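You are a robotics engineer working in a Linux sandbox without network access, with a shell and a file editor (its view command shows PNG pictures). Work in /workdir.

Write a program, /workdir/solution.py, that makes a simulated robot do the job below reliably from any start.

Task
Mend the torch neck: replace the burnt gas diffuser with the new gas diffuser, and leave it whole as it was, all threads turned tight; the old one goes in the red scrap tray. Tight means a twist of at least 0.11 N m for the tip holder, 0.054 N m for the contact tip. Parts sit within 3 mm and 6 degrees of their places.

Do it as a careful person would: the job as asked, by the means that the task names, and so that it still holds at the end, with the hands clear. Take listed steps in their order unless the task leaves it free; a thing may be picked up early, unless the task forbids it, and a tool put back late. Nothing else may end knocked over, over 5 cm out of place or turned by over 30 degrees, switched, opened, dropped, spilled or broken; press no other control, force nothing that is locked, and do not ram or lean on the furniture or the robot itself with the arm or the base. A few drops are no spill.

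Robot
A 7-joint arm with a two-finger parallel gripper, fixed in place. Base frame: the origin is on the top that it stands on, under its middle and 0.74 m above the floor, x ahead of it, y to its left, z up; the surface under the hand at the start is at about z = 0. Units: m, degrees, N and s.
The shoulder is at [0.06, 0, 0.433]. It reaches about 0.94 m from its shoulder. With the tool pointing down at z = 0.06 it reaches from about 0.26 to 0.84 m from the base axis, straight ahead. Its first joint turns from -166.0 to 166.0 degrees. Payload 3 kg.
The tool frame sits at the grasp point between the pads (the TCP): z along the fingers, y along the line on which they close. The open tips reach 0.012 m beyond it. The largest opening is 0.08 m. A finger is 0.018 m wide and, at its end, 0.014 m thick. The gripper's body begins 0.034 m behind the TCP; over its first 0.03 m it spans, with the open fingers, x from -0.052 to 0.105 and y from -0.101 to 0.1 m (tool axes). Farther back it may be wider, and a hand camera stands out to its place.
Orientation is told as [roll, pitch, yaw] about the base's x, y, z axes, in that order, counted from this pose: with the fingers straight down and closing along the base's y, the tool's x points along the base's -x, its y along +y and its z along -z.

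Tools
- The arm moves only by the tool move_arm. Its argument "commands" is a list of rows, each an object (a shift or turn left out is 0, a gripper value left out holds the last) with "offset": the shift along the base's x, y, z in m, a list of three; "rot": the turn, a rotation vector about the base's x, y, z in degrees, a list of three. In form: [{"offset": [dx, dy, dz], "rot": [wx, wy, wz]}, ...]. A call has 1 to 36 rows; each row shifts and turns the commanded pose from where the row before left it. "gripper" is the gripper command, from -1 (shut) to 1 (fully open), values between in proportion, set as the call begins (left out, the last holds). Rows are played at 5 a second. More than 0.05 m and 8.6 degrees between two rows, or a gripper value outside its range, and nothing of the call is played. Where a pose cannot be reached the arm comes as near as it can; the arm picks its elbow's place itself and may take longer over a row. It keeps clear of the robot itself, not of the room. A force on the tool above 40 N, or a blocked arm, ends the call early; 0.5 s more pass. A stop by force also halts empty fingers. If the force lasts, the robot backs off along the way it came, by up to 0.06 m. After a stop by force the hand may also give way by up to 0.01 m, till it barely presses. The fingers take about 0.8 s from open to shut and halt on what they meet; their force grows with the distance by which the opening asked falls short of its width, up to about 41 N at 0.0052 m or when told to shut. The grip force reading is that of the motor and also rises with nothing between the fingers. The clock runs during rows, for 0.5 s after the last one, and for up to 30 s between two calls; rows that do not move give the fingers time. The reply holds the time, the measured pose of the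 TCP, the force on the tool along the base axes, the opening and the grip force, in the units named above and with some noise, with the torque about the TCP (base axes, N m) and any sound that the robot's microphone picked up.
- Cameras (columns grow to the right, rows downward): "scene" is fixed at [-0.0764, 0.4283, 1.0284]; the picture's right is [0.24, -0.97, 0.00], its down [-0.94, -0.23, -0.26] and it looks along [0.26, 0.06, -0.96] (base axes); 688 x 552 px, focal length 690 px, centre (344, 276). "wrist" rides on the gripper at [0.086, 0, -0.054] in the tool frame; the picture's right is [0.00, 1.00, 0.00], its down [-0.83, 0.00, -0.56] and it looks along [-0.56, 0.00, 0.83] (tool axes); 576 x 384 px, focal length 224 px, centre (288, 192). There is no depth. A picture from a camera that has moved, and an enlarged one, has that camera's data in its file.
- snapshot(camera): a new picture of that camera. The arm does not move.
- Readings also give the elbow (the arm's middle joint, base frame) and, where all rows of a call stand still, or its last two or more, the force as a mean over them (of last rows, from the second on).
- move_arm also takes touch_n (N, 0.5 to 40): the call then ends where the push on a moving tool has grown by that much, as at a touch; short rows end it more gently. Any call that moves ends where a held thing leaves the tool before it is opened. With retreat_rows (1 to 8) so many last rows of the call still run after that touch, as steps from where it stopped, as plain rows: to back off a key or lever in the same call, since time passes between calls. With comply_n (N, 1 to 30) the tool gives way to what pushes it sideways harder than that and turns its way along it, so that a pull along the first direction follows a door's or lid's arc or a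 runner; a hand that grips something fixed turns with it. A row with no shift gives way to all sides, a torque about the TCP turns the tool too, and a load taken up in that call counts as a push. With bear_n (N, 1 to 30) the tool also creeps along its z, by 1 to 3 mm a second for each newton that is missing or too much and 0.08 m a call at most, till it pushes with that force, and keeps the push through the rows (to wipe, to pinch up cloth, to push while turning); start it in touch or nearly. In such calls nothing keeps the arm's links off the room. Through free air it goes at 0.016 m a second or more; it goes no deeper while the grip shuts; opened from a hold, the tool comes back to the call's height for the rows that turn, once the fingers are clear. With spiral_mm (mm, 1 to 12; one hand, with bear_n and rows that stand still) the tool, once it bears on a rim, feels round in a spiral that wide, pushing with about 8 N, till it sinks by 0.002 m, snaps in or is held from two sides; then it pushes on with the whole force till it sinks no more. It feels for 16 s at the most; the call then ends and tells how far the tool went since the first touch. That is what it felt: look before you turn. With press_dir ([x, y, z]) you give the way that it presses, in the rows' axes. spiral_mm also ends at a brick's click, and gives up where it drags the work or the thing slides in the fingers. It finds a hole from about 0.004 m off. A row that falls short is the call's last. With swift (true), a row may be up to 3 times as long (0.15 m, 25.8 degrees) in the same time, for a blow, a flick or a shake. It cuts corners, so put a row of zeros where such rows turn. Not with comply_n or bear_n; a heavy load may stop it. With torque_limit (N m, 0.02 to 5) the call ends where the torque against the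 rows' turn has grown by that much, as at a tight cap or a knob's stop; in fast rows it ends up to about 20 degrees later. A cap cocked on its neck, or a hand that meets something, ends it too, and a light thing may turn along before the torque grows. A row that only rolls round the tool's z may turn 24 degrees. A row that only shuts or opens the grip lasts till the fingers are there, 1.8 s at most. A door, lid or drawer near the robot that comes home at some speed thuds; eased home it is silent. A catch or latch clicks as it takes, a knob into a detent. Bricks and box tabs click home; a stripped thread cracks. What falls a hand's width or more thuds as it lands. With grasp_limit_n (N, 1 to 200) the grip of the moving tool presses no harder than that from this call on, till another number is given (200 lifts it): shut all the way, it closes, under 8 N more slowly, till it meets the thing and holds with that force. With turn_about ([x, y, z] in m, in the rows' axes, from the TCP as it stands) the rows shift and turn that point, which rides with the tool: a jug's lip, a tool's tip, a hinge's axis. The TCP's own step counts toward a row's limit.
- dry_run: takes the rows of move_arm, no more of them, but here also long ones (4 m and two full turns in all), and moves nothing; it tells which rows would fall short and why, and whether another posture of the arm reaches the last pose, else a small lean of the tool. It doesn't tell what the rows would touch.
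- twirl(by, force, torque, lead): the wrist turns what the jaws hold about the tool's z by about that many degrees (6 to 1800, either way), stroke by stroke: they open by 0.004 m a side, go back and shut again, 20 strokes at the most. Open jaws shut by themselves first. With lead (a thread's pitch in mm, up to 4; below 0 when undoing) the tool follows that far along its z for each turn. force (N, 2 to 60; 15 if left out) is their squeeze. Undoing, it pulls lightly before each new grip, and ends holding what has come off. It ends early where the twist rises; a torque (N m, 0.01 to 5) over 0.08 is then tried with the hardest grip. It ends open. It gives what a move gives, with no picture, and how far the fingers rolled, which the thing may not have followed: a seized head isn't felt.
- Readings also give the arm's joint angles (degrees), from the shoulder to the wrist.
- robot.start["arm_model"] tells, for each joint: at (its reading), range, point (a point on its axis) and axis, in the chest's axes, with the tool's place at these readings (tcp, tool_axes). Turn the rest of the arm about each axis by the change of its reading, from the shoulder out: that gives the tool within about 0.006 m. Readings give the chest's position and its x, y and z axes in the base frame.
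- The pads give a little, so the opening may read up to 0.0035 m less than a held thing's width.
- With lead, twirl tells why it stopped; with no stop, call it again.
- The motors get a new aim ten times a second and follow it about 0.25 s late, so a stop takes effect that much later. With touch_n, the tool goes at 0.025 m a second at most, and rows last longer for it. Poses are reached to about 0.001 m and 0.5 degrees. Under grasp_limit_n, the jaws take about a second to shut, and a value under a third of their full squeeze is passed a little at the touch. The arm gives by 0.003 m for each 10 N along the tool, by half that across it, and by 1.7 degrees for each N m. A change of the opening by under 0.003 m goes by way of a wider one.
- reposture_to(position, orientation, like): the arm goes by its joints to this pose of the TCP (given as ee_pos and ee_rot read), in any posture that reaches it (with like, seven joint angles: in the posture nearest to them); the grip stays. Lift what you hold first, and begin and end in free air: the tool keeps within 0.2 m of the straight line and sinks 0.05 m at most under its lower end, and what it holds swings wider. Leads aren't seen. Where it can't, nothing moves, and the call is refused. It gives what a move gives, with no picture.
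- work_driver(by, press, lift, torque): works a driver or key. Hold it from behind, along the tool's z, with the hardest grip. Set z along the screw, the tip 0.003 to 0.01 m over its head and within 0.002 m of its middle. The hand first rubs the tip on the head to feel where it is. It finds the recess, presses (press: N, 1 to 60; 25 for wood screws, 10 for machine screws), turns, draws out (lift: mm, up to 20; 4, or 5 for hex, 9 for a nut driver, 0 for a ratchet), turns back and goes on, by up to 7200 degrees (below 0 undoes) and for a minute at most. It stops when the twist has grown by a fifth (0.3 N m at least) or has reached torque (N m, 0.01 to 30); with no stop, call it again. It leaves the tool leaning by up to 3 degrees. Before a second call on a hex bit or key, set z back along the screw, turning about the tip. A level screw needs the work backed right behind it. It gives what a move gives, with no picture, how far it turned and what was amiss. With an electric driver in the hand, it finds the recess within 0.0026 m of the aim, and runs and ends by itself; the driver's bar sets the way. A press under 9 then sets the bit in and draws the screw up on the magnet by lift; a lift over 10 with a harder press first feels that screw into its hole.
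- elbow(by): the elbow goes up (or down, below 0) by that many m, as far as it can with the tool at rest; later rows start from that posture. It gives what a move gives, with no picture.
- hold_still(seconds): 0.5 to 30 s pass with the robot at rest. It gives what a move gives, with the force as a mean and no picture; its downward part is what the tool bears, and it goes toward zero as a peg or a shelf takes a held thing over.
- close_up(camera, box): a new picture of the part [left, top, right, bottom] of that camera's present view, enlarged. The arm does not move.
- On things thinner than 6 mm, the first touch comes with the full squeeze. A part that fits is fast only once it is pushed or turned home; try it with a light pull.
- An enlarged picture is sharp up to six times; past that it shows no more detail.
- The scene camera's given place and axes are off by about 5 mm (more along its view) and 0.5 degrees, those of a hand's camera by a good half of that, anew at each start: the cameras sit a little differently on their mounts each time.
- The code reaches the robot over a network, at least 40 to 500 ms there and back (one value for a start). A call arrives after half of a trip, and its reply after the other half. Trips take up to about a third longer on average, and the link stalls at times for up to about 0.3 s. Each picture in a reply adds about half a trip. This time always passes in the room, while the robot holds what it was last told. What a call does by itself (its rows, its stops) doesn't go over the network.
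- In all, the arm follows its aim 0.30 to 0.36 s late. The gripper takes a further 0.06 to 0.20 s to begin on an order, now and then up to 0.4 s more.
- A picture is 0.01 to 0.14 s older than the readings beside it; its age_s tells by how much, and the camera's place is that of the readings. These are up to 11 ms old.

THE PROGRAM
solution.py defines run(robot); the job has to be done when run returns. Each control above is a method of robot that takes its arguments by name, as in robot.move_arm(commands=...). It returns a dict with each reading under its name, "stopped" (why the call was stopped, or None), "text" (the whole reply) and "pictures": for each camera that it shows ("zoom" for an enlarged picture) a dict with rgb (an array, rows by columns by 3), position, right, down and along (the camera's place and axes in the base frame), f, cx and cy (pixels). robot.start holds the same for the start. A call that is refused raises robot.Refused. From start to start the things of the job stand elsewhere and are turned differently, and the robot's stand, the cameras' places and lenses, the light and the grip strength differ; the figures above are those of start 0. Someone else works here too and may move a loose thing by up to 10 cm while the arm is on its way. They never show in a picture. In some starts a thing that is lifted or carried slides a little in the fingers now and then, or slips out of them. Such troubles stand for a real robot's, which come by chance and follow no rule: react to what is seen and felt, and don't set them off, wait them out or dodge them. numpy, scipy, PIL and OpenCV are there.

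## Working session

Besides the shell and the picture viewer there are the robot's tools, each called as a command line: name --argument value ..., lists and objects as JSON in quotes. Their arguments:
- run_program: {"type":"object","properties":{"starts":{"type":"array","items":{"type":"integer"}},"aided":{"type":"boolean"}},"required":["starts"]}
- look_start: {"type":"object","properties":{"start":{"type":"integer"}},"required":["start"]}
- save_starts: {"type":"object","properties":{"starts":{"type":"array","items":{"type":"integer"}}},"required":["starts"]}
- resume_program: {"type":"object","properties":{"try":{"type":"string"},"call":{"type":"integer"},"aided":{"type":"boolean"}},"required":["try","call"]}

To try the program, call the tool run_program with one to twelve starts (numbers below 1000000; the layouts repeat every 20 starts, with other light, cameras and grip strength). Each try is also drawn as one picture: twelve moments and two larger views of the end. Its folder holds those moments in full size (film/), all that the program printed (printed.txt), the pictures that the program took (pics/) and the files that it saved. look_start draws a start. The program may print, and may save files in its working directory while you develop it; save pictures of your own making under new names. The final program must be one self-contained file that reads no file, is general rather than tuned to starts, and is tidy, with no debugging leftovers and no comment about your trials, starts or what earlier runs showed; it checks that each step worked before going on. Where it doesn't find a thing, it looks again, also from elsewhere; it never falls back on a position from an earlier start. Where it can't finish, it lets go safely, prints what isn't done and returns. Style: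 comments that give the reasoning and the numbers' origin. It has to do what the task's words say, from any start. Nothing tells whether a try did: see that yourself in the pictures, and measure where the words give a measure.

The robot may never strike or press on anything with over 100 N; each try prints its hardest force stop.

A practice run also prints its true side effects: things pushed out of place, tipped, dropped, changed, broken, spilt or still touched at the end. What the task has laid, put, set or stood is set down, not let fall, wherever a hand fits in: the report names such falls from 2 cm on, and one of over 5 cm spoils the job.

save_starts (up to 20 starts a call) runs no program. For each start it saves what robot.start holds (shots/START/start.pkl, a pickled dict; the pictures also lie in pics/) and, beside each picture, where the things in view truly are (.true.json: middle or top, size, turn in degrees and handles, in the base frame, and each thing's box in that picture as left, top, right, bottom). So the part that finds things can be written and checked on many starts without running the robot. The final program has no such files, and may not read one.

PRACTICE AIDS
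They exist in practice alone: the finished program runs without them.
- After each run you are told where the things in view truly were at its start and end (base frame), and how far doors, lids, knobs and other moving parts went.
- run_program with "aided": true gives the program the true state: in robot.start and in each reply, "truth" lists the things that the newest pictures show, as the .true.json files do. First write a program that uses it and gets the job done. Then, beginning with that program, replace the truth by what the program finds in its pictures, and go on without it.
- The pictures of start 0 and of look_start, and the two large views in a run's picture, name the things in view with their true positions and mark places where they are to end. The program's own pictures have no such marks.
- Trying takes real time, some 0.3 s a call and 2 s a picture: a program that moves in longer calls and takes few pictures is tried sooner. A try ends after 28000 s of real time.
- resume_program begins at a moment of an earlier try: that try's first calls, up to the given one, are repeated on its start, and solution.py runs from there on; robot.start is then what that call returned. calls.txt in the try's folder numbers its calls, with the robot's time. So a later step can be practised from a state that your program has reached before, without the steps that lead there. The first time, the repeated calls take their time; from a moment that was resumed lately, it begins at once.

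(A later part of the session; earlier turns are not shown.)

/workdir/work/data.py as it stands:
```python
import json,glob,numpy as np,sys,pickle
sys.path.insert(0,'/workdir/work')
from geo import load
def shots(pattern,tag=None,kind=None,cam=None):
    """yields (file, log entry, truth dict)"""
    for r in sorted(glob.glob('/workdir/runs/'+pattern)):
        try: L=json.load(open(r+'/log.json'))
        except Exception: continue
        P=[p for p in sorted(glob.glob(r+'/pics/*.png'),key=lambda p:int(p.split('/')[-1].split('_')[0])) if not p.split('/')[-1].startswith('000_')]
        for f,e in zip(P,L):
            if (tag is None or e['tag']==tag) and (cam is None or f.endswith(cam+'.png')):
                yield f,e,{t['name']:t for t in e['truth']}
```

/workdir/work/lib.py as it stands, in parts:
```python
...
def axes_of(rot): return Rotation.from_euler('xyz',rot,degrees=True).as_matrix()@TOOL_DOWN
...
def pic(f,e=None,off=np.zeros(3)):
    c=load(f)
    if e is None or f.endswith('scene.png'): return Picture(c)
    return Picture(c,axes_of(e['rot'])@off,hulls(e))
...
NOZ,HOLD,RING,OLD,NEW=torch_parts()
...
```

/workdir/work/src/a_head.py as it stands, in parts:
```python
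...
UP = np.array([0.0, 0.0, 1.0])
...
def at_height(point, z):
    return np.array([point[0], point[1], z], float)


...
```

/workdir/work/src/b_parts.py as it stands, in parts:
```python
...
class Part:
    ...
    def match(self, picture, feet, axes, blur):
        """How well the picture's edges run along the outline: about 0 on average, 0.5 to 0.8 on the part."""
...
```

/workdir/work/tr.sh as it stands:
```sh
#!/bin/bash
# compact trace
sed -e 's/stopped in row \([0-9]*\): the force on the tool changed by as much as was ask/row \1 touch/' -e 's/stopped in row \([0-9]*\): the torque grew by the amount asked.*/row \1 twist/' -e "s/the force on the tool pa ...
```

run_program --starts '[2,8,9,10,11,15,16,17,18,19,3,12]' --aided true

```text
start 2: the program ran to its end; ended at 644 s after 282 calls; force stops 0; side effects: none; picture: runs/028_start2/film.png
truly, at the start (base frame, m): new gas diffuser middle [0.817, 0.187, 0.022], turned -7.0 degrees; gas nozzle middle [0.55, 0.19, 0.133], turned 0.0 degrees; red scrap tray top [0.38, 0.278, 0.004], turned 39.0 degrees
truly, at the end (base frame, m): contact tip middle [0.55, 0.19, 0.161], turned -1.0 degrees; gas nozzle middle [0.55, 0.19, 0.133], turned 2.0 degrees; burnt gas diffuser middle [0.381, 0.276, 0.012], turned 141.0 degrees; red scrap tray top [0.38, 0.278, 0.004], turned 39.0 degrees
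The torch is mended and the burnt diffuser is scrapped.

start 8: the program ran to its end; ended at 782 s after 346 calls; force stops 1, the hardest at 40 N; side effects: none; picture: runs/028_start8/film.png
truly, at the start (base frame, m): new gas diffuser middle [0.0, 0.455, 0.008], turned 132.0 degrees; contact tip middle [0.09, 0.55, 0.161], turned -90.0 degrees; gas nozzle middle [0.09, 0.55, 0.133], turned -90.0 degrees; red scrap tray top [-0.007, 0.809, 0.004], turned -73.0 degrees
truly, at the end (base frame, m): contact tip middle [0.09, 0.55, 0.161], turned 76.0 degrees; gas nozzle middle [0.09, 0.55, 0.133], turned -84.0 degrees; burnt gas diffuser middle [0.004, 0.773, 0.012], turned -70.0 degrees; red scrap tray top [-0.007, 0.809, 0.004], turned -73.0 degrees; leaflet middle [0.361, 0.5, 0.133], turned -108.0 degrees
Trying again: stopped in row 1: the force on the tool passed its limit at 40 N (the readings are from after the stop); the commanded pose is now the measured one.
Trying again: it slipped out of the fingers.
The torch is mended and the burnt diffuser is scrapped.

start 9: the program ran to its end; ended at 672 s after 306 calls; force stops 1, the hardest at 40 N; side effects: none; picture: runs/028_start9/film.png
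truly, at the start (base frame, m): new gas diffuser middle [0.103, -0.236, 0.008], turned -95.0 degrees; contact tip middle [0.5, -0.24, 0.161], turned 180.0 degrees; gas nozzle middle [0.5, -0.24, 0.133], turned 180.0 degrees; red scrap tray top [0.755, -0.219, 0.004], turned -170.0 degrees
truly, at the end (base frame, m): contact tip middle [0.5, -0.24, 0.161], turned 109.0 degrees; gas nozzle middle [0.5, -0.24, 0.133], turned -180.0 degrees; burnt gas diffuser middle [0.754, -0.222, 0.012], turned 180.0 degrees; red scrap tray top [0.755, -0.219, 0.004], turned -170.0 degrees
Trying again: stopped in row 2: the force on the tool passed its limit at 40 N (the readings are from after the stop); the commanded pose is now the measured one.
The torch is mended and the burnt diffuser is scrapped.

start 10: the program ran to its end; ended at 601 s after 285 calls; force stops 0; side effects: none; picture: runs/028_start10/film.png
truly, at the start (base frame, m): new gas diffuser middle [0.804, 0.232, 0.022], turned -51.0 degrees; gas nozzle middle [0.5, 0.24, 0.133], turned 0.0 degrees; red scrap tray top [0.24, 0.282, 0.004], turned -13.0 degrees
truly, at the end (base frame, m): contact tip middle [0.5, 0.24, 0.161], turned -158.0 degrees; gas nozzle middle [0.5, 0.24, 0.133], turned 0.0 degrees; burnt gas diffuser middle [0.239, 0.285, 0.012], turned -1.0 degrees; red scrap tray top [0.24, 0.282, 0.004], turned -13.0 degrees; leaflet middle [0.567, 0.482, 0.133], turned -7.0 degrees
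The torch is mended and the burnt diffuser is scrapped.

start 11: the program ran to its end; ended at 607 s after 268 calls; force stops 0; side effects: none; picture: runs/028_start11/film.png
truly, at the start (base frame, m): new gas diffuser middle [0.204, 0.309, 0.022], turned 162.0 degrees; contact tip middle [0.19, 0.45, 0.161], turned -90.0 degrees; gas nozzle middle [0.19, 0.45, 0.133], turned -90.0 degrees; red scrap tray top [0.17, 0.692, 0.004], turned -81.0 degrees
truly, at the end (base frame, m): contact tip middle [0.19, 0.45, 0.161], turned -132.0 degrees; gas nozzle middle [0.19, 0.45, 0.133], turned -90.0 degrees; burnt gas diffuser middle [0.171, 0.693, 0.012], turned -103.0 degrees; red scrap tray top [0.17, 0.692, 0.004], turned -81.0 degrees
The torch is mended and the burnt diffuser is scrapped.

start 15: the program ran to its end; ended at 570 s after 275 calls; force stops 0; side effects: none; picture: runs/028_start15/film.png
truly, at the start (base frame, m): new gas diffuser middle [0.27, 0.17, 0.008], turned -29.0 degrees; contact tip middle [0.19, 0.55, 0.161], turned -90.0 degrees; gas nozzle middle [0.19, 0.55, 0.133], turned -90.0 degrees; red scrap tray top [0.152, 0.786, 0.004], turned -113.0 degrees
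truly, at the end (base frame, m): contact tip middle [0.19, 0.55, 0.161], turned -55.0 degrees; gas nozzle middle [0.19, 0.55, 0.133], turned -91.0 degrees; burnt gas diffuser middle [0.141, 0.757, 0.012], turned 110.0 degrees; red scrap tray top [0.152, 0.787, 0.004], turned -113.0 degrees
Trying again: the spatter ring is not where it was.
The torch is mended and the burnt diffuser is scrapped.

start 16: the program ran to its end; ended at 572 s after 271 calls; force stops 0; side effects: none; picture: runs/028_start16/film.png
truly, at the start (base frame, m): new gas diffuser middle [0.397, 0.058, 0.008], turned 103.0 degrees; contact tip middle [0.523, 0.255, 0.161], turned -135.0 degrees; gas nozzle middle [0.523, 0.255, 0.133], turned -135.0 degrees; red scrap tray top [0.663, 0.466, 0.004], turned -158.0 degrees
truly, at the end (base frame, m): contact tip middle [0.523, 0.255, 0.161], turned -56.0 degrees; gas nozzle middle [0.523, 0.255, 0.133], turned -135.0 degrees; burnt gas diffuser middle [0.635, 0.453, 0.012], turned -75.0 degrees; red scrap tray top [0.663, 0.466, 0.004], turned -158.0 degrees
The torch is mended and the burnt diffuser is scrapped.

start 17: the program ran to its end; ended at 672 s after 301 calls; force stops 4, the hardest at 40 N; side effects: none; picture: runs/028_start17/film.png
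truly, at the start (base frame, m): new gas diffuser middle [0.26, 0.272, 0.022], turned -49.0 degrees; contact tip middle [0.24, 0.4, 0.161], turned -90.0 degrees; gas nozzle middle [0.24, 0.4, 0.133], turned -90.0 degrees; red scrap tray top [0.286, 0.679, 0.004], turned -51.0 degrees
truly, at the end (base frame, m): contact tip middle [0.24, 0.4, 0.161], turned 151.0 degrees; gas nozzle middle [0.24, 0.4, 0.133], turned -90.0 degrees; burnt gas diffuser middle [0.288, 0.681, 0.012], turned -91.0 degrees; red scrap tray top [0.286, 0.679, 0.004], turned -51.0 degrees
Trying again: stopped in row 1: the force on the tool passed its limit at 40 N (the readings are from after the stop); the commanded pose is now the measured one.
Trying again: stopped in row 1: the force on the tool passed its limit at 40 N (the readings are from after the stop); the commanded pose is now the measured one.
Trying again: stopped in row 3: the force on the tool passed its limit at 40 N (the readings are from after the stop); the commanded pose is now the measured one.
Trying again: stopped in row 1: the force on the tool passed its limit at 40 N (the readings are from after the stop); the commanded pose is now the measured one.
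The torch is mended and the burnt diffuser is scrapped.

start 18: the program ran to its end; ended at 703 s after 293 calls; force stops 0; side effects: none; picture: runs/028_start18/film.png
truly, at the start (base frame, m): new gas diffuser middle [0.41, 0.231, 0.022], turned 0.0 degrees; contact tip middle [0.55, 0.21, 0.161], turned 180.0 degrees; gas nozzle middle [0.55, 0.21, 0.133], turned 180.0 degrees; red scrap tray top [0.815, 0.226, 0.004], turned 143.0 degrees; leaflet middle [0.548, -0.053, 0.133], turned -163.0 degrees
truly, at the end (base frame, m): contact tip middle [0.55, 0.21, 0.161], turned 57.0 degrees; gas nozzle middle [0.551, 0.209, 0.133], turned -178.0 degrees; burnt gas diffuser middle [0.806, 0.213, 0.012], turned -163.0 degrees; red scrap tray top [0.816, 0.226, 0.004], turned 143.0 degrees; leaflet middle [0.548, -0.053, 0.133], turned -163.0 degrees
Trying again: the nozzle has slid in the fingers.
The torch is mended and the burnt diffuser is scrapped.

start 19: the program ran to its end; ended at 546 s after 205 calls; force stops 0; side effects: none; picture: runs/028_start19/film.png
truly, at the start (base frame, m): new gas diffuser middle [0.41, 0.17, 0.008], turned 40.0 degrees; contact tip middle [0.452, 0.325, 0.161], turned -135.0 degrees; gas nozzle middle [0.452, 0.325, 0.133], turned -135.0 degrees; red scrap tray top [0.608, 0.54, 0.004], turned -127.0 degrees; leaflet middle [0.59, 0.079, 0.133], turned -146.0 degrees
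truly, at the end (base frame, m): new gas diffuser middle [0.453, 0.325, 0.108], turned 40.0 degrees; spatter ring middle [0.403, 0.45, 0.005], turned 169.0 degrees; tip holder middle [0.273, 0.305, 0.013], turned 106.0 degrees; contact tip middle [0.273, 0.305, 0.036], turned 106.0 degrees; gas nozzle middle [0.355, 0.446, 0.049], turned -135.0 degrees; burnt gas diffuser middle [0.609, 0.539, 0.012], turned -137.0 degrees; red scrap tray top [0.608, 0.54, 0.004], turned -127.0 degrees
Trying again: the nozzle has slid in the fingers.
Trying again: it slipped out of the fingers.
Trying again: the new diffuser is not where it was.
Trying again: the spatter ring needs another grip.
Trying again: the hand cannot get there.
Trying again: the hand cannot get there.
Trying again: the hand cannot get there.
Trying again: the hand cannot get there.
Trying again: the hand cannot get there.
Trying again: the hand cannot get there.
Trying again: the hand cannot get there.
Trying again: the hand cannot get there.
Trying again: the hand cannot get there.
Trying again: the hand cannot get there.
Trying again: the hand cannot get there.
Trying again: the hand cannot get there.
Trying again: the hand cannot get there.
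Trying again: the hand cannot get there.
Cannot put the spatter ring on: it went wrong time and again.
Not done: put the spatter ring on; screw the tip holder tight; tighten the contact tip; push the nozzle on.

start 3: the program ran to its end; ended at 565 s after 264 calls; force stops 0; side effects: none; picture: runs/028_start3/film.png
truly, at the start (base frame, m): new gas diffuser middle [0.26, 0.357, 0.008], turned -111.0 degrees; contact tip middle [0.19, 0.45, 0.161], turned -90.0 degrees; gas nozzle middle [0.19, 0.45, 0.133], turned -90.0 degrees; red scrap tray top [0.249, 0.681, 0.004], turned -55.0 degrees
truly, at the end (base frame, m): contact tip middle [0.19, 0.45, 0.161], turned 163.0 degrees; gas nozzle middle [0.19, 0.45, 0.133], turned -90.0 degrees; burnt gas diffuser middle [0.248, 0.682, 0.012], turned -88.0 degrees; red scrap tray top [0.249, 0.681, 0.004], turned -55.0 degrees
The torch is mended and the burnt diffuser is scrapped.

start 12: the program ran to its end; ended at 698 s after 283 calls; force stops 0; side effects: none; picture: runs/028_start12/film.png
truly, at the start (base frame, m): new gas diffuser middle [0.316, 0.31, 0.008], turned 99.0 degrees; contact tip middle [0.24, 0.45, 0.161], turned -90.0 degrees; gas nozzle middle [0.24, 0.45, 0.133], turned -90.0 degrees; red scrap tray top [0.174, 0.666, 0.004], turned -96.0 degrees; leaflet middle [0.508, 0.494, 0.133], turned -110.0 degrees
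truly, at the end (base frame, m): contact tip middle [0.24, 0.45, 0.161], turned -36.0 degrees; gas nozzle middle [0.24, 0.451, 0.133], turned -85.0 degrees; burnt gas diffuser middle [0.176, 0.668, 0.012], turned -127.0 degrees; red scrap tray top [0.174, 0.666, 0.004], turned -96.0 degrees
The torch is mended and the burnt diffuser is scrapped.
```

```bash
cd /workdir; work/tr.sh runs/028_start19 | head -75
```

```text
[0 t=0.0 pic0] find_torch
[12 t=14.4 pic4] calibrate
     camera [ 2.9883  0.1058 -0.9847] [ 0.4531  0.3258 45.8329] ['red', 'tan', 'teal', 'white'] [0.452, 0.325, 0.133]
[24 t=45.8 pic10] search:new diffuser
     seen new diffuser True [0.4114 0.1716 0.    ]  err [1.4 1.6 0. ] S76 tw54 b251 L43 
[28 t=51.6 pic12] take_from_torch:nozzle
     grip [0.4544, 0.3271, 0.1539] [0.2, 0.0, 165.1]
     inhand nozzle [-0.4  0.   4.5] tilt 1 w 0.0266 67.8
    ! 36 {} 71.1 [0.4554, 0.3269, 0.2935] [0.1, 0.1, 165.1] F [-0.3, -0.1, -1.3] Tz 0.06 w 0.0266  pop []
[36 t=71.1 pic12] park:nozzle
     hold 0.66 slide 6.4 swing 1
   TROUBLE in check_hold the nozzle has slid in the fingers []
   TROUBLE in park the nozzle has slid in the fingers []
   SLID nozzle [ 0.1  0.4 -1.4] tilt 2 w 0.0266 79.2
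[40 t=79.2 pic13] park:nozzle
     hold 0.67 slide 0.2 swing -0
    ! 44 {'touch_n': 3} 88.1 [0.3558, 0.4468, 0.0752] [0.2, 1.1, 165.1] F [-1.2, 0.4, -1.9] Tz 0.0 w 0.0266 row 26 touch  []
     seen nozzle True [0.357 0.446 0.   ]  err [ 2.   0.  -0.5] S74 tw33 b87 L27 
[48 t=91.0 pic16] take_from_torch:tip holder
[54 t=109.8 pic16] unscrew:tip holder
[92 t=188.9 pic16] park:tip holder
     hold 0.68 slide 3.9 swing 3
     inhand tip holder [-0.4 -0.1  3.2] tilt 0 w 0.0149 199.3
    ! 96 {'touch_n': 3} 199.3 [0.2729, 0.3049, 0.0301] [0.0, 0.5, -164.2] F [0.4, -0.1, -0.2] Tz -0.01 w 0.0149 row 24 touch  []
     seen tip holder True [0.2728 0.3051 0.    ]  err [-0.2  0.1  0. ] S73 tw34 b81 L33 
[100 t=202.2 pic19] take_from_torch:spatter ring
     grip [0.4531, 0.3258, 0.1292] [0.0, 0.1, -164.1]
[108 t=218.8 pic19] park:spatter ring
    ! 110 {} 222.9 [0.3359, 0.5776, 0.1955] [0.3, -0.5, -164.2] F [0.0, 0.1, -0.6] Tz -0.02 w 0.0 stopped in row 11: the held thing left the tool; the commanded pose is thud []
   TROUBLE in park it slipped out of the fingers []
[113 t=229.7 pic19] search:spatter ring
     seen spatter ring True [0.4032 0.4519 0.    ]  err [ 0.2  1.9 -0.5] S66 tw60 b147 L33 
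[117 t=232.3 pic21] take_from_torch:burnt diffuser
     grip [0.4545, 0.3258, 0.1148] [-0.1, 0.0, -164.8]
[125 t=248.9 pic21] scrap:burnt diffuser
    ! 131 {'touch_n': 3} 265.4 [0.6087, 0.5396, 0.0206] [0.2, 11.9, -165.1] F [-0.4, 0.2, 0.1] Tz -0.01 w 0.0182 row 25 touch  []
     seen burnt diffuser True [0.6098 0.54   0.004 ]  err [0.8 1.  0. ] S72 tw52 b85 L52 tw45 b65 
[135 t=268.1 pic24] take_from_bench:new diffuser
   MOVED new gas diffuser [0.41, 0.17, 0.008] [0.469, 0.195, 0.008] 0 293.0
   MOVED new gas diffuser [0.469, 0.195, 0.008] [0.481, 0.2, 0.008] 0 293.0
   MOVED new gas diffuser [0.481, 0.2, 0.008] [0.502, 0.209, 0.008] 0 293.0
     seen new diffuser True [0.5001 0.2091 0.    ]  err [-1.9  0.1  0. ] S3 L7 S19 L22 S18 L16 S51 tw40 b198 L43 
   TROUBLE in take_from_bench the new diffuser is not where it was []
[145 t=302.5 pic29] take_from_bench:new diffuser
     seen new diffuser True [0.5031 0.2099 0.    ]  err [1.1 0.9 0. ] S72 tw44 b245 L49 tw47 b236 
     grip [0.5027, 0.2104, 0.0146] [-0.1, 0.0, -44.9]
[155 t=328.6 pic31] thread_on:new diffuser
     hold 0.48 slide 0.6 swing -0
    ! 160 {'touch_n': 6} 342.1 [0.4528, 0.3259, 0.1143] [-0.1, 0.0, -44.9] F [-0.4, 0.3, 1.3] Tz -0.02 w 0.0183 row 7 touche  []
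     seen new diffuser True [0.4531 0.3258 0.1018]  err [0.1 0.8 1.8] 0.44 
[166 t=346.2 pic34] take_from_bench:spatter ring
     seen spatter ring True [0.4033 0.4504 0.    ]  err [ 0.3  0.4 -0.5] S73 tw55 b150 L35 
   TROUBLE in take_from_bench the spatter ring needs another grip []
[173 t=365.7 pic36] take_from_bench:spatter ring
   TROUBLE in take_from_bench the hand cannot get there []
[176 t=379.6 pic36] take_from_bench:spatter ring
   TROUBLE in take_from_bench the hand cannot get there []
[179 t=390.7 pic36] take_from_bench:spatter ring
   TROUBLE in take_from_bench the hand cannot get there []
[182 t=404.5 pic36] take_from_bench:spatter ring
   TROUBLE in take_from_bench the hand cannot get there []
[185 t=417.8 pic36] take_from_bench:spatter ring
   TROUBLE in take_from_bench the hand cannot get there []
[187 t=430.6 pic36] take_from_bench:spatter ring
   TROUBLE in take_from_bench the hand cannot get there []
[189 t=443.1 pic36] take_from_bench:spatter ring
   TROUBLE in take_from_bench the hand cannot get there []
[191 t=456.3 pic36] take_from_bench:spatter ring
   TROUBLE in take_from_bench the hand cannot get there []
[193 t=470.8 pic36] take_from_bench:spatter ring
   TROUBLE in take_from_bench the hand cannot get there []
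[195 t=482.0 pic36] take_from_bench:spatter ring
   TROUBLE in take_from_bench the hand cannot get there []
[197 t=493.9 pic36] take_from_bench:spatter ring
   TROUBLE in take_from_bench the hand cannot get there []
```

```bash
cd /workdir; for s in 8 9 17; do echo == $s; work/tr.sh runs/028_start$s | grep -B4 -A3 "FORCE40\|slipped" | cut -c1-200; done
```

```text
== 8
    ! 42 {'touch_n': 3} 96.1 [-0.0698, 0.5896, 0.0704] [0.0, 0.2, -149.7] F [-0.1, -1.4, -1.2] Tz 0.03 w 0.0267 row 25 touch  []
     seen nozzle True [-0.0689  0.5903  0.    ]  err [ 1.1  0.3 -0.5] S78 tw34 b77 L28 
[46 t=99.2 pic15] take_from_torch:tip holder
[52 t=118.1 pic15] unscrew:tip holder
    ! 62 {'gripper': -1.0, 'grasp_limit_n': 200} 141.2 [0.0895, 0.5501, 0.1546] [0.0, -0.2, 0.7] F [-0.2, 0.8, 0.0] Tz -0.01 w 0.0151 stopped in row 1: FORCE40
     width 0.0151
   TROUBLE in unscrew stopped in row 1: FORCE40
   TROUBLE in take_from_torch stopped in row 1: FORCE40
[64 t=144.5 pic15] take_from_torch:tip holder
[70 t=154.0 pic15] unscrew:tip holder
[98 t=215.4 pic15] park:tip holder
    ! 100 {} 219.9 [-0.147, 0.4524, 0.2021] [0.3, 0.4, -119.4] F [-0.1, 0.3, 0.1] Tz 0.01 w 0.0 stopped in row 10: the held thing left the tool; the commanded pose is thud []
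   TROUBLE in park it slipped out of the fingers []
[103 t=227.4 pic15] search:tip holder
   MOVED tip holder [0.09, 0.55, 0.138] [-0.037, 0.516, 0.009] 95 231.2
     seen tip holder True [-0.05    0.5143  0.0086] [0.9732 0.2299 0.    ] err [-0.4  1.3 -0.4] S41 L59 tw45 b90 S29 L29 S21 L30 S14 L33 S27 L60 tw49 b90 S8 L26 S14 L45 S15 L43 S16 L34 S14 L34 S40 L60
== 9
     seen burnt diffuser True [ 0.7537 -0.2216  0.004 ]  err [-0.3  0.4  0. ] S74 tw56 b69 L51 tw55 b45? 
[158 t=335.4 pic48] take_from_bench:new diffuser
     seen new diffuser True [ 0.1025 -0.2363  0.    ]  err [-0.5 -0.3  0. ] S84 tw55 b189 L53 tw59 b132? 
     grip [0.1025, -0.2364, 0.0206] [14.9, -0.3, -1.0]
    ! 168 {} 361.2 [0.1034, -0.237, 0.0239] [14.7, -0.6, -0.8] F [3.9, 0.8, 7.0] Tz 0.01 w 0.0176 stopped in row 2: FORCE40
   TROUBLE in take_from_bench stopped in row 2: FORCE40
[169 t=363.0 pic50] park:new diffuser
     hold 0.56 slide 2.7 swing 0
    ! 173 {'touch_n': 3} 373.6 [0.3985, -0.1403, 0.0226] [-0.1, -0.3, -1.1] F [-0.4, -0.6, 0.4] Tz -0.02 w 0.0176 row 23 touch  []
== 17
    ! 40 {'touch_n': 3} 91.1 [0.0784, 0.3989, 0.0697] [0.1, 0.6, -164.8] F [0.1, 0.8, -1.6] Tz 0.02 w 0.0259 row 25 touch  []
     seen nozzle True [0.0794 0.3994 0.    ]  err [-0.6  0.4 -0.5] S78 tw31 b69 L29 
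[44 t=94.3 pic15] take_from_torch:tip holder
[50 t=113.9 pic15] unscrew:tip holder
    ! 55 {'gripper': -1.0, 'grasp_limit_n': 200} 125.4 [0.239, 0.4001, 0.1533] [0.0, 0.0, 0.5] F [0.4, -2.7, 1.8] Tz 0.03 w 0.0152 stopped in row 1: FORCE40
     width 0.0152
   TROUBLE in unscrew stopped in row 1: FORCE40
   TROUBLE in take_from_torch stopped in row 1: FORCE40
[57 t=128.9 pic15] take_from_torch:tip holder
[63 t=139.0 pic15] unscrew:tip holder
    ! 73 {'gripper': -1.0, 'grasp_limit_n': 200} 162.4 [0.2394, 0.4, 0.1552] [0.1, 0.0, 0.3] F [0.0, -1.0, 0.4] Tz -0.01 w 0.015 stopped in row 1: FORCE40
     width 0.015
   TROUBLE in unscrew stopped in row 1: FORCE40
   TROUBLE in take_from_torch stopped in row 1: FORCE40
[75 t=166.5 pic15] take_from_torch:tip holder
[81 t=176.9 pic15] unscrew:tip holder
    ! 89 {} 193.6 [0.2404, 0.4, 0.1558] [-0.1, -0.1, 2.2] F [0.2, -0.6, 1.3] Tz 0.0 w 0.0151 stopped in row 3: FORCE40
   TROUBLE in unscrew stopped in row 3: FORCE40
   TROUBLE in take_from_torch stopped in row 3: FORCE40
[92 t=200.8 pic15] search:tip holder
     seen tip holder True [0.2393 0.4    0.1292]  err [-0.7  0.   1.2] 0.74 
     seen tip holder True [0.2393 0.4    0.1292]  err [-0.7  0.   1.2]  
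[96 t=202.5 pic17] take_from_torch:tip holder
[102 t=213.4 pic17] unscrew:tip holder
    ! 109 {'gripper': -1.0, 'grasp_limit_n': 200} 227.6 [0.2393, 0.4001, 0.1572] [-0.2, 0.2, 0.3] F [-0.3, -0.4, 0.1] Tz -0.01 w 0.015 stopped in row 1: FORCE40
     width 0.015
   TROUBLE in unscrew stopped in row 1: FORCE40
   TROUBLE in take_from_torch stopped in row 1: FORCE40
[111 t=231.5 pic17] take_from_torch:tip holder
[117 t=242.2 pic17] unscrew:tip holder
[128 t=265.5 pic17] park:tip holder
```

```bash
cd /workdir; work/tr.sh runs/028_start15 | grep -B2 -A6 "MOVED" | cut -c1-200 | head -30; echo; work/tr.sh runs/028_start8 | sed -n '/search:tip holder/,/take_from_torch:spatter/p' | cut -c1-400; echo; work/tr.sh runs/028_start18 | grep -B6 -A22 "TROUBLE in check" | cut -c1-200; grep -h "seen" runs/028_*/trace.txt | grep -E "\] (0\.[0-9]+ ?)+ *$" | awk '{print $2,$(NF)}' | sort | awk '{a[$1]=a[$1]" "$2} END{for(k in a) print k,a[k]}'
```

```text
     seen new diffuser True [0.1898 0.5497 0.1012]  err [-0.2 -0.3  1.2] 0.56 
[154 t=315.5 pic32] take_from_bench:spatter ring
   MOVED spatter ring [0.09, 0.41, 0.005] [0.117, 0.348, 0.005] 0 331.2
   MOVED spatter ring [0.118, 0.345, 0.005] [0.122, 0.337, 0.005] 0 331.2
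     seen spatter ring False [0.0899 0.41   0.    ]  err None S4 L6 S6 L19 S7 L18 ([0.122, 0.337, 0.005], 0)
   TROUBLE in take_from_bench the spatter ring is not where it was []
[163 t=337.4 pic36] search:spatter ring
     seen spatter ring True [0.1211 0.3355 0.    ]  err [-0.9 -1.5 -0.5] S70 tw66 b168 L34 
[167 t=340.1 pic38] take_from_bench:spatter ring
     seen spatter ring True [0.1217 0.336  0.    ]  err [-0.3 -1.  -0.5] S68 tw40 b115 L53 tw49 b108 

[103 t=227.4 pic15] search:tip holder
   MOVED tip holder [0.09, 0.55, 0.138] [-0.037, 0.516, 0.009] 95 231.2
     seen tip holder True [-0.05    0.5143  0.0086] [0.9732 0.2299 0.    ] err [-0.4  1.3 -0.4] S41 L59 tw45 b90 S29 L29 S21 L30 S14 L33 S27 L60 tw49 b90 S8 L26 S14 L45 S15 L43 S16 L34 S14 L34 S40 L60 tw54 b82 S23 L30 S27 L25 S20 
[129 t=269.1 pic37] take_from_torch:spatter ring

[54 t=100.0 pic36] take_from_torch:nozzle
     grip [0.5514, 0.2084, 0.1533] [-0.1, 0.1, -0.2]
     inhand nozzle [1.2 0.7 6.3] tilt 2 w 0.0268 143.0
    ! 62 {} 146.6 [0.5507, 0.2082, 0.2899] [0.0, 0.1, -0.2] F [1.5, -0.3, -1.9] Tz 0.01 w 0.0268  pop []
[62 t=146.6 pic36] park:nozzle
     hold 0.64 slide 7.2 swing 1
   TROUBLE in check_hold the nozzle has slid in the fingers []
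   TROUBLE in park the nozzle has slid in the fingers []
   SLID nozzle [ 1.8  0.6 -0.9] tilt 1 w 0.0268 155.3
[66 t=155.3 pic37] park:nozzle
     hold 0.67 slide 0.3 swing 0
    ! 70 {'touch_n': 3} 165.6 [0.55, 0.3677, 0.0762] [-0.1, 0.6, -0.2] F [0.7, -0.2, -1.7] Tz 0.0 w 0.0268 row 24 touch  []
     seen nozzle True [0.5495 0.3686 0.    ]  err [ 0.5 -0.4 -0.5] S72 tw27 b92 L20 
[74 t=169.1 pic40] take_from_torch:tip holder
[80 t=185.2 pic40] unscrew:tip holder
[120 t=281.8 pic40] park:tip holder
     hold 0.73 slide 2.9 swing -0
     inhand tip holder [0.4 0.2 2.3] tilt 1 w 0.0148 294.5
    ! 124 {'touch_n': 3} 294.5 [0.3922, 0.3899, 0.0313] [-0.1, 0.5, -149.3] F [-0.8, 1.2, 0.7] Tz 0.03 w 0.0148 row 25 touch  []
     seen tip holder True [0.391  0.3885 0.    ]  err [-0.  -0.5  0. ] S77 tw29 b104 L28 
[128 t=298.0 pic43] take_from_torch:spatter ring
     grip [0.5506, 0.2094, 0.1282] [0.2, 0.3, -149.2]
[136 t=318.8 pic43] park:spatter ring
     hold 0.54 slide 0.1 swing -0
    ! 140 {'touch_n': 3} 330.7 [0.4305, 0.1093, 0.0125] [0.3, 0.5, -169.4] F [1.0, -0.7, 0.9] Tz 0.01 w 0.0183 row 25 touch  []
     seen spatter ring True [0.4311 0.1084 0.    ]  err [ 1.1 -0.6 -0.5] S67 tw36 b142 L50 tw48 b129 
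[144 t=334.0 pic46] take_from_torch:burnt diffuser
     grip [0.5511, 0.2098, 0.1149] [-0.3, 0.0, -169.5]
[152 t=354.0 pic46] scrap:burnt diffuser
new  0.41 0.44 0.46 0.47 0.51 0.53 0.56 0.56 0.59 0.60 0.62 0.66
tip  0.65 0.71 0.71 0.72 0.74 0.75 0.76 0.76 0.77 0.77 0.78 0.80
spatter  0.47 0.48 0.52 0.53 0.54 0.55 0.56 0.57 0.59 0.61 0.61
nozzle  0.67 0.67 0.70 0.70 0.70 0.75 0.78 0.79 0.80 0.81 0.82
```

```bash
cd /workdir; sed -n 48,60p runs/028_start17/calls.txt | cut -c1-200; ls runs/028_start17
```

```text
48 109.8 s move_arm
49 112.1 s move_arm
50 113.9 s move_arm
51 117.0 s move_arm
52 118.8 s move_arm
53 122.1 s move_arm
54 124.2 s move_arm
55 125.4 s move_arm
56 126.7 s move_arm
57 128.9 s move_arm
58 130.0 s move_arm
59 130.3 s dry_run
60 131.7 s move_arm
calls.txt
film
film.png
log.json
pics
printed.txt
solution.py
trace.txt
```

```bash
cd /workdir; cat > solution.py <<'E'
import numpy as np
def run(robot):
    for limit in (200,35,200,35):
        out=[]
        for i in range(9):
            robot.move_arm(commands=[{}],gripper=0.029/0.04-1)
            robot.move_arm(commands=[{}],gripper=-1.0,grasp_limit_n=7)
            r=robot.move_arm(commands=[{}],gripper=-1.0,grasp_limit_n=limit)
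            r2=robot.move_arm(commands=[{}]*5)
            out.append(f"{r['grip_width']*1000:.1f}/{r['grip_force']:.0f}{'S' if r['stopped'] else ''}{'s' if r2['stopped'] else ''}/{np.linalg.norm(r2['force']):.0f}")
        print(limit,' '.join(out))
E
cat > work/t_lt.py <<'E'
from lib import *
P={'new diffuser':NEW,'spatter ring':RING,'tip holder':HOLD,'nozzle':NOZ}
for shown,model in (('new diffuser','new diffuser'),('spatter ring','spatter ring'),('new diffuser','spatter ring'),('spatter ring','tip holder'),('tip holder','nozzle')):
    part=P[model]; out=[]
    for f,e,t in shots('028_*','look_at_torch:'+shown,cam='zoom'):
        p=pic(f,e,np.array(e['err'])); T=at_height(e['places']['teal'],0); top=max(.136,part.seat+part.height); A=axes_of(e['rot'])
        r=[]
        for ys in ((0,),np.arange(-.0015,.0016,.0005)):
            feet=np.array([T+y*A[:,1]+z*UP for y in ys for z in np.arange(part.seat-.02,top,.0002)])
            s=part.match(p,feet,UP,2.0); k=s.argmax(); ok=feet[:,2]>part.seat-.003
            r.append(f"{s[k]:.2f}@{(feet[k,2]-part.seat)*1000:.1f}")
        out.append('>'.join(r))
    print(shown,'/',model,' '.join(out))
E
cd work; python t_lt.py
```

```text
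new diffuser / new diffuser 0.51@-0.2>0.59@0.4 0.46@-0.2>0.54@0.0 0.62@0.2>0.62@0.2 0.56@1.2>0.62@1.2 0.60@-0.6>0.60@-0.6 0.53@0.4>0.61@-0.2 0.59@-0.6>0.60@-0.4 0.44@1.8>0.58@1.4 0.41@-0.4>0.60@-0.2 0.66@0.4>0.66@0.4 0.47@-0.6>0.58@-0.8 0.56@0.4>0.56@0.4
spatter ring / spatter ring 0.54@0.4>0.64@1.6 0.57@1.2>0.60@0.4 0.53@0.0>0.62@-0.2 0.61@0.8>0.61@0.8 0.52@-0.6>0.56@-0.8 0.47@1.6>0.56@0.2 0.56@0.0>0.66@-0.2 0.59@1.4>0.65@1.2 0.55@-1.0>0.59@-0.8 0.48@0.4>0.62@0.6 0.61@1.0>0.61@1.0
new diffuser / spatter ring 0.34@-7.0>0.38@-6.6 0.42@-8.8>0.43@-7.8 0.48@-8.2>0.48@-8.2 0.41@-7.4>0.45@-8.0 0.47@-7.8>0.47@-7.8 0.38@-6.0>0.43@-6.0 0.44@-7.2>0.48@-7.4 0.34@-8.8>0.45@-8.6 0.35@-9.6>0.46@-6.8 0.50@-9.6>0.50@-9.6 0.36@-10.2>0.41@-10.2 0.45@-8.2>0.45@-8.2
spatter ring / tip holder 0.26@-10.2>0.32@-10.2 0.16@-10.4>0.19@-12.4 0.21@-9.6>0.22@-19.8 0.21@-9.8>0.21@-9.8 0.16@-11.6>0.19@-11.8 0.22@-9.6>0.23@-10.4 0.24@-10.0>0.26@-10.4 0.29@-8.6>0.30@-9.2 0.26@-10.6>0.26@-10.6 0.19@-10.0>0.23@-10.2 0.22@-9.2>0.23@-19.2
tip holder / nozzle 0.10@4.6>0.13@6.2 0.15@-9.8>0.16@-11.0 0.13@-9.2>0.15@-8.2 0.11@-9.8>0.12@-10.2 0.13@-10.0>0.15@-10.2 0.09@-11.0>0.09@-11.0 0.13@-9.6>0.15@-9.8 0.10@25.6>0.10@39.2 0.10@0.8>0.12@-13.2 0.10@-7.6>0.19@-10.2 0.12@-2.2>0.14@-9.2 0.14@-8.8>0.15@1.4
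```

resume_program --try "028_start17" --call 54

```text
start 17: the program ran to its end; ended at 402 s after 144 calls; force stops 0; side effects: torch holder is still touched; picture: runs/029_start17/film.png
truly, at the start (base frame, m): new gas diffuser middle [0.26, 0.272, 0.022], turned -49.0 degrees; contact tip middle [0.24, 0.4, 0.161], turned -90.0 degrees; gas nozzle middle [0.24, 0.4, 0.133], turned -90.0 degrees; red scrap tray top [0.286, 0.679, 0.004], turned -51.0 degrees
truly, at the end (base frame, m): new gas diffuser middle [0.26, 0.272, 0.022], turned -49.0 degrees; spatter ring middle [0.24, 0.4, 0.121], turned -90.0 degrees; tip holder middle [0.24, 0.4, 0.139], turned 150.0 degrees; contact tip middle [0.24, 0.4, 0.162], turned 150.0 degrees; gas nozzle middle [0.08, 0.399, 0.049], turned -90.0 degrees; burnt gas diffuser middle [0.24, 0.4, 0.108], turned -90.0 degrees; red scrap tray top [0.286, 0.679, 0.004], turned -51.0 degrees; scrap tray middle [0.286, 0.679, 0.015], turned -51.0 degrees; leaflet middle [0.603, 0.492, 0.133], turned -84.0 degrees
200 15.9/41/1 16.2/36/1 16.1/36/1 16.2/36/1 16.2/43/1 15.8/41/2 16.0/41/1 16.3/42/1 16.3/41/3
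35 16.4/28/1 16.2/35/2 16.4/28/2 16.4/30/2 16.3/28/1 16.4/36/2 16.4/26/1 16.3/27/1 16.2/27/0
200 16.0/35/0 16.0/36/2 16.2/43/2 16.1/42/1 16.4/36/2 16.1/37/1 16.4/36/4 16.1/36/1 15.9/42/1
35 16.3/27/1 16.3/36/3 16.3/27/3 16.5/28/2 16.1/36/1 16.6/28/1 16.5/28/3 16.4/28/2 16.7/28/1
```

```bash
cd /workdir; work/tr.sh runs/028_start18 | head -6 | cut -c1-100; grep -m1 "seen new" runs/028_start18/trace.txt; for s in 2 3 8 9 10 11 12 15 16 17 18 19; do grep -m1 "camera" runs/028_start$s/trace.txt | cut -c1-150;  grep -m1 "seen new" runs/028_start$s/trace.txt | cut -c1-260; done; cd work; python - <<'E'
from lib import *
ims=[]
for f,e,t in shots('028_start18','search:new diffuser'):
    ims.append(cv2.resize(cv2.imread(f),None,fx=1,fy=1) if 'wrist' in f else None)
    if 'zoom' in f: ims[-1]=cv2.resize(cv2.imread(f),(192,192))
W=[i for i in ims if i.shape[1]>300]; Z=[i for i in ims if i.shape[1]<300]
top=np.hstack(W[:3]+[np.zeros_like(W[0])]*(3-len(W[:3])))
Z+= [np.zeros_like(Z[0])]*(27-len(Z))
cv2.imwrite('a.png',np.vstack([top]+[np.hstack(Z[i*9:i*9+9]) for i in range(3)]))
E
```

```text
[0 t=0.0 pic0] find_torch
[12 t=20.1 pic4] calibrate
     camera [ 2.0806 -0.4436 -4.0934] [0.5511 0.2095 0.4875] ['red', 'tan', 'teal', 'white'] [0.55, 
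[24 t=57.5 pic10] search:new diffuser
     seen new diffuser True [0.4119 0.2328 0.014 ]  err [1.9 1.8 0. ] S65 tw50 b257 L40 S27 L54 tw68
[54 t=100.0 pic36] take_from_torch:nozzle
     seen new diffuser True [0.4119 0.2328 0.014 ]  err [1.9 1.8 0. ] S65 tw50 b257 L40 S27 L54 tw68 b261?? S23 L64 tw59 b249? S29 L62 tw51 b260? S25 L64 tw47 b261? S22 L58 tw63 b260?? S27 L53 tw69 b254?? S63 tw50 b257 L42 S26 L44 S20 L62 tw50 b261? S22 L58 tw63 b261?? S25 L56 tw64 b257?? S57 tw41 b261 L37 S26 L55 tw55 b257? S21 L44 S25 L63 tw47 b261? S26 L61 tw50 b260? S23 L56 tw67 b261?? S26 L51 tw57 b257?? S24 L62 tw55 b255? S24 L39 S23 L63 tw58 b261? S21 L58 tw63 b261?? S23 L56 tw68 b259?? 
     camera [-0.0118 -0.0462 -2.0728] [  0.5493   0.1891 179.5115] ['red', 'tan', 'teal', 'white'] [0.55, 0.19, 0.133]
     seen new diffuser True [0.8153 0.1832 0.014 ]  err [-1.7 -3.8  0. ] S23 L55 tw48 b261? S23 L62 tw55 b261? S26 L51 tw58 b261?? S71 tw49 b260 L40 
     camera [-1.1823 -1.2853  1.1562] [ 0.1894  0.4498 90.2048] ['red', 'tan', 'teal', 'white'] [0.19, 0.45, 0.133]
     seen new diffuser True [0.2572 0.3558 0.    ]  err [-2.8 -1.2  0. ] S77 tw50 b261 L42 
     camera [-2.1218 -0.0606  0.86  ] [ 0.0907  0.5504 90.9341] ['red', 'tan', 'teal', 'white'] [0.09, 0.55, 0.133]
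     seen new diffuser True [0.0014 0.454  0.    ]  err [ 1.4 -1.   0. ] S80 tw56 b249 L47 tw44 b225 
     camera [-1.0059  0.1095  1.3092] [ 0.4994 -0.2402 -0.7662] ['red', 'tan', 'teal', 'white'] [0.5, -0.24, 0.133]
     seen new diffuser True [ 0.1058 -0.2369  0.    ]  err [ 2.8 -0.9  0. ] S24 L56 tw52 b234? S29 L52 tw56 b248?? S23 L53 tw68 b250?? S64 tw55 b190 L44 S28 L61 tw54 b233? S24 L56 tw68 b238?? S28 L53 tw57 b238?? S23 L62 tw59 b224? S25 L41 S23 L60 tw52 b226? S6
     camera [-4.0387 -2.7223  1.6211] [  0.4999   0.2409 180.9091] ['red', 'tan', 'teal', 'white'] [0.5, 0.24, 0.133]
     seen new diffuser True [0.801  0.2328 0.014 ]  err [-3.   0.8  0. ] S23 L56 tw49 b240? S26 L52 tw52 b259? S22 L62 tw57 b243? S66 tw50 b242 L43 
     camera [ 3.1303  2.9497 -6.3768] [ 0.1894  0.45   90.2763] ['red', 'tan', 'teal', 'white'] [0.19, 0.45, 0.133]
     seen new diffuser True [0.2038 0.3107 0.014 ]  err [-0.2  1.7  0. ] S72 tw57 b240 L44 
     camera [-3.1838  1.0641 -0.8938] [ 0.2399  0.451  89.8146] ['red', 'tan', 'teal', 'white'] [0.24, 0.45, 0.133]
     seen new diffuser True [0.314  0.3107 0.    ]  err [-2.   0.7  0. ] S74 tw53 b251 L43 
     camera [-2.1539 -3.1662  1.2698] [ 0.1898  0.5497 90.0165] ['red', 'tan', 'teal', 'white'] [0.19, 0.55, 0.133]
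     seen new diffuser True [0.267  0.1736 0.    ]  err [-3.   3.6  0. ] S23 L57 tw49 b259? S26 L52 tw69 b253?? S23 L63 tw55 b261? S77 tw56 b239 L56 tw42 b219 
     camera [-1.0593  0.138   3.2345] [ 0.5228  0.2542 45.1532] ['red', 'tan', 'teal', 'white'] [0.523, 0.255, 0.133]
     seen new diffuser True [0.3949 0.0581 0.    ]  err [-2.1  0.1  0. ] S24 L63 tw57 b220? S24 L57 tw51 b229? S27 L53 tw67 b242?? S78 tw61 b256 L48 tw46 b228 
     camera [-2.9913  4.5491  5.9446] [ 0.2393  0.4    90.4357] ['red', 'tan', 'teal', 'white'] [0.24, 0.4, 0.133]
     seen new diffuser True [0.2577 0.274  0.014 ]  err [-2.3  2.   0. ] S75 tw55 b238 L42 
     camera [ 2.0806 -0.4436 -4.0934] [0.5511 0.2095 0.4875] ['red', 'tan', 'teal', 'white'] [0.55, 0.21, 0.133]
     seen new diffuser True [0.4119 0.2328 0.014 ]  err [1.9 1.8 0. ] S65 tw50 b257 L40 S27 L54 tw68 b261?? S23 L64 tw59 b249? S29 L62 tw51 b260? S25 L64 tw47 b261? S22 L58 tw63 b260?? S27 L53 tw69 b254?? S63 tw50 b257 L42 S26 L44 S20 L62 tw50 b261? S22 L58 tw
     camera [ 2.9883  0.1058 -0.9847] [ 0.4531  0.3258 45.8329] ['red', 'tan', 'teal', 'white'] [0.452, 0.325, 0.133]
     seen new diffuser True [0.4114 0.1716 0.    ]  err [1.4 1.6 0. ] S76 tw54 b251 L43 
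```

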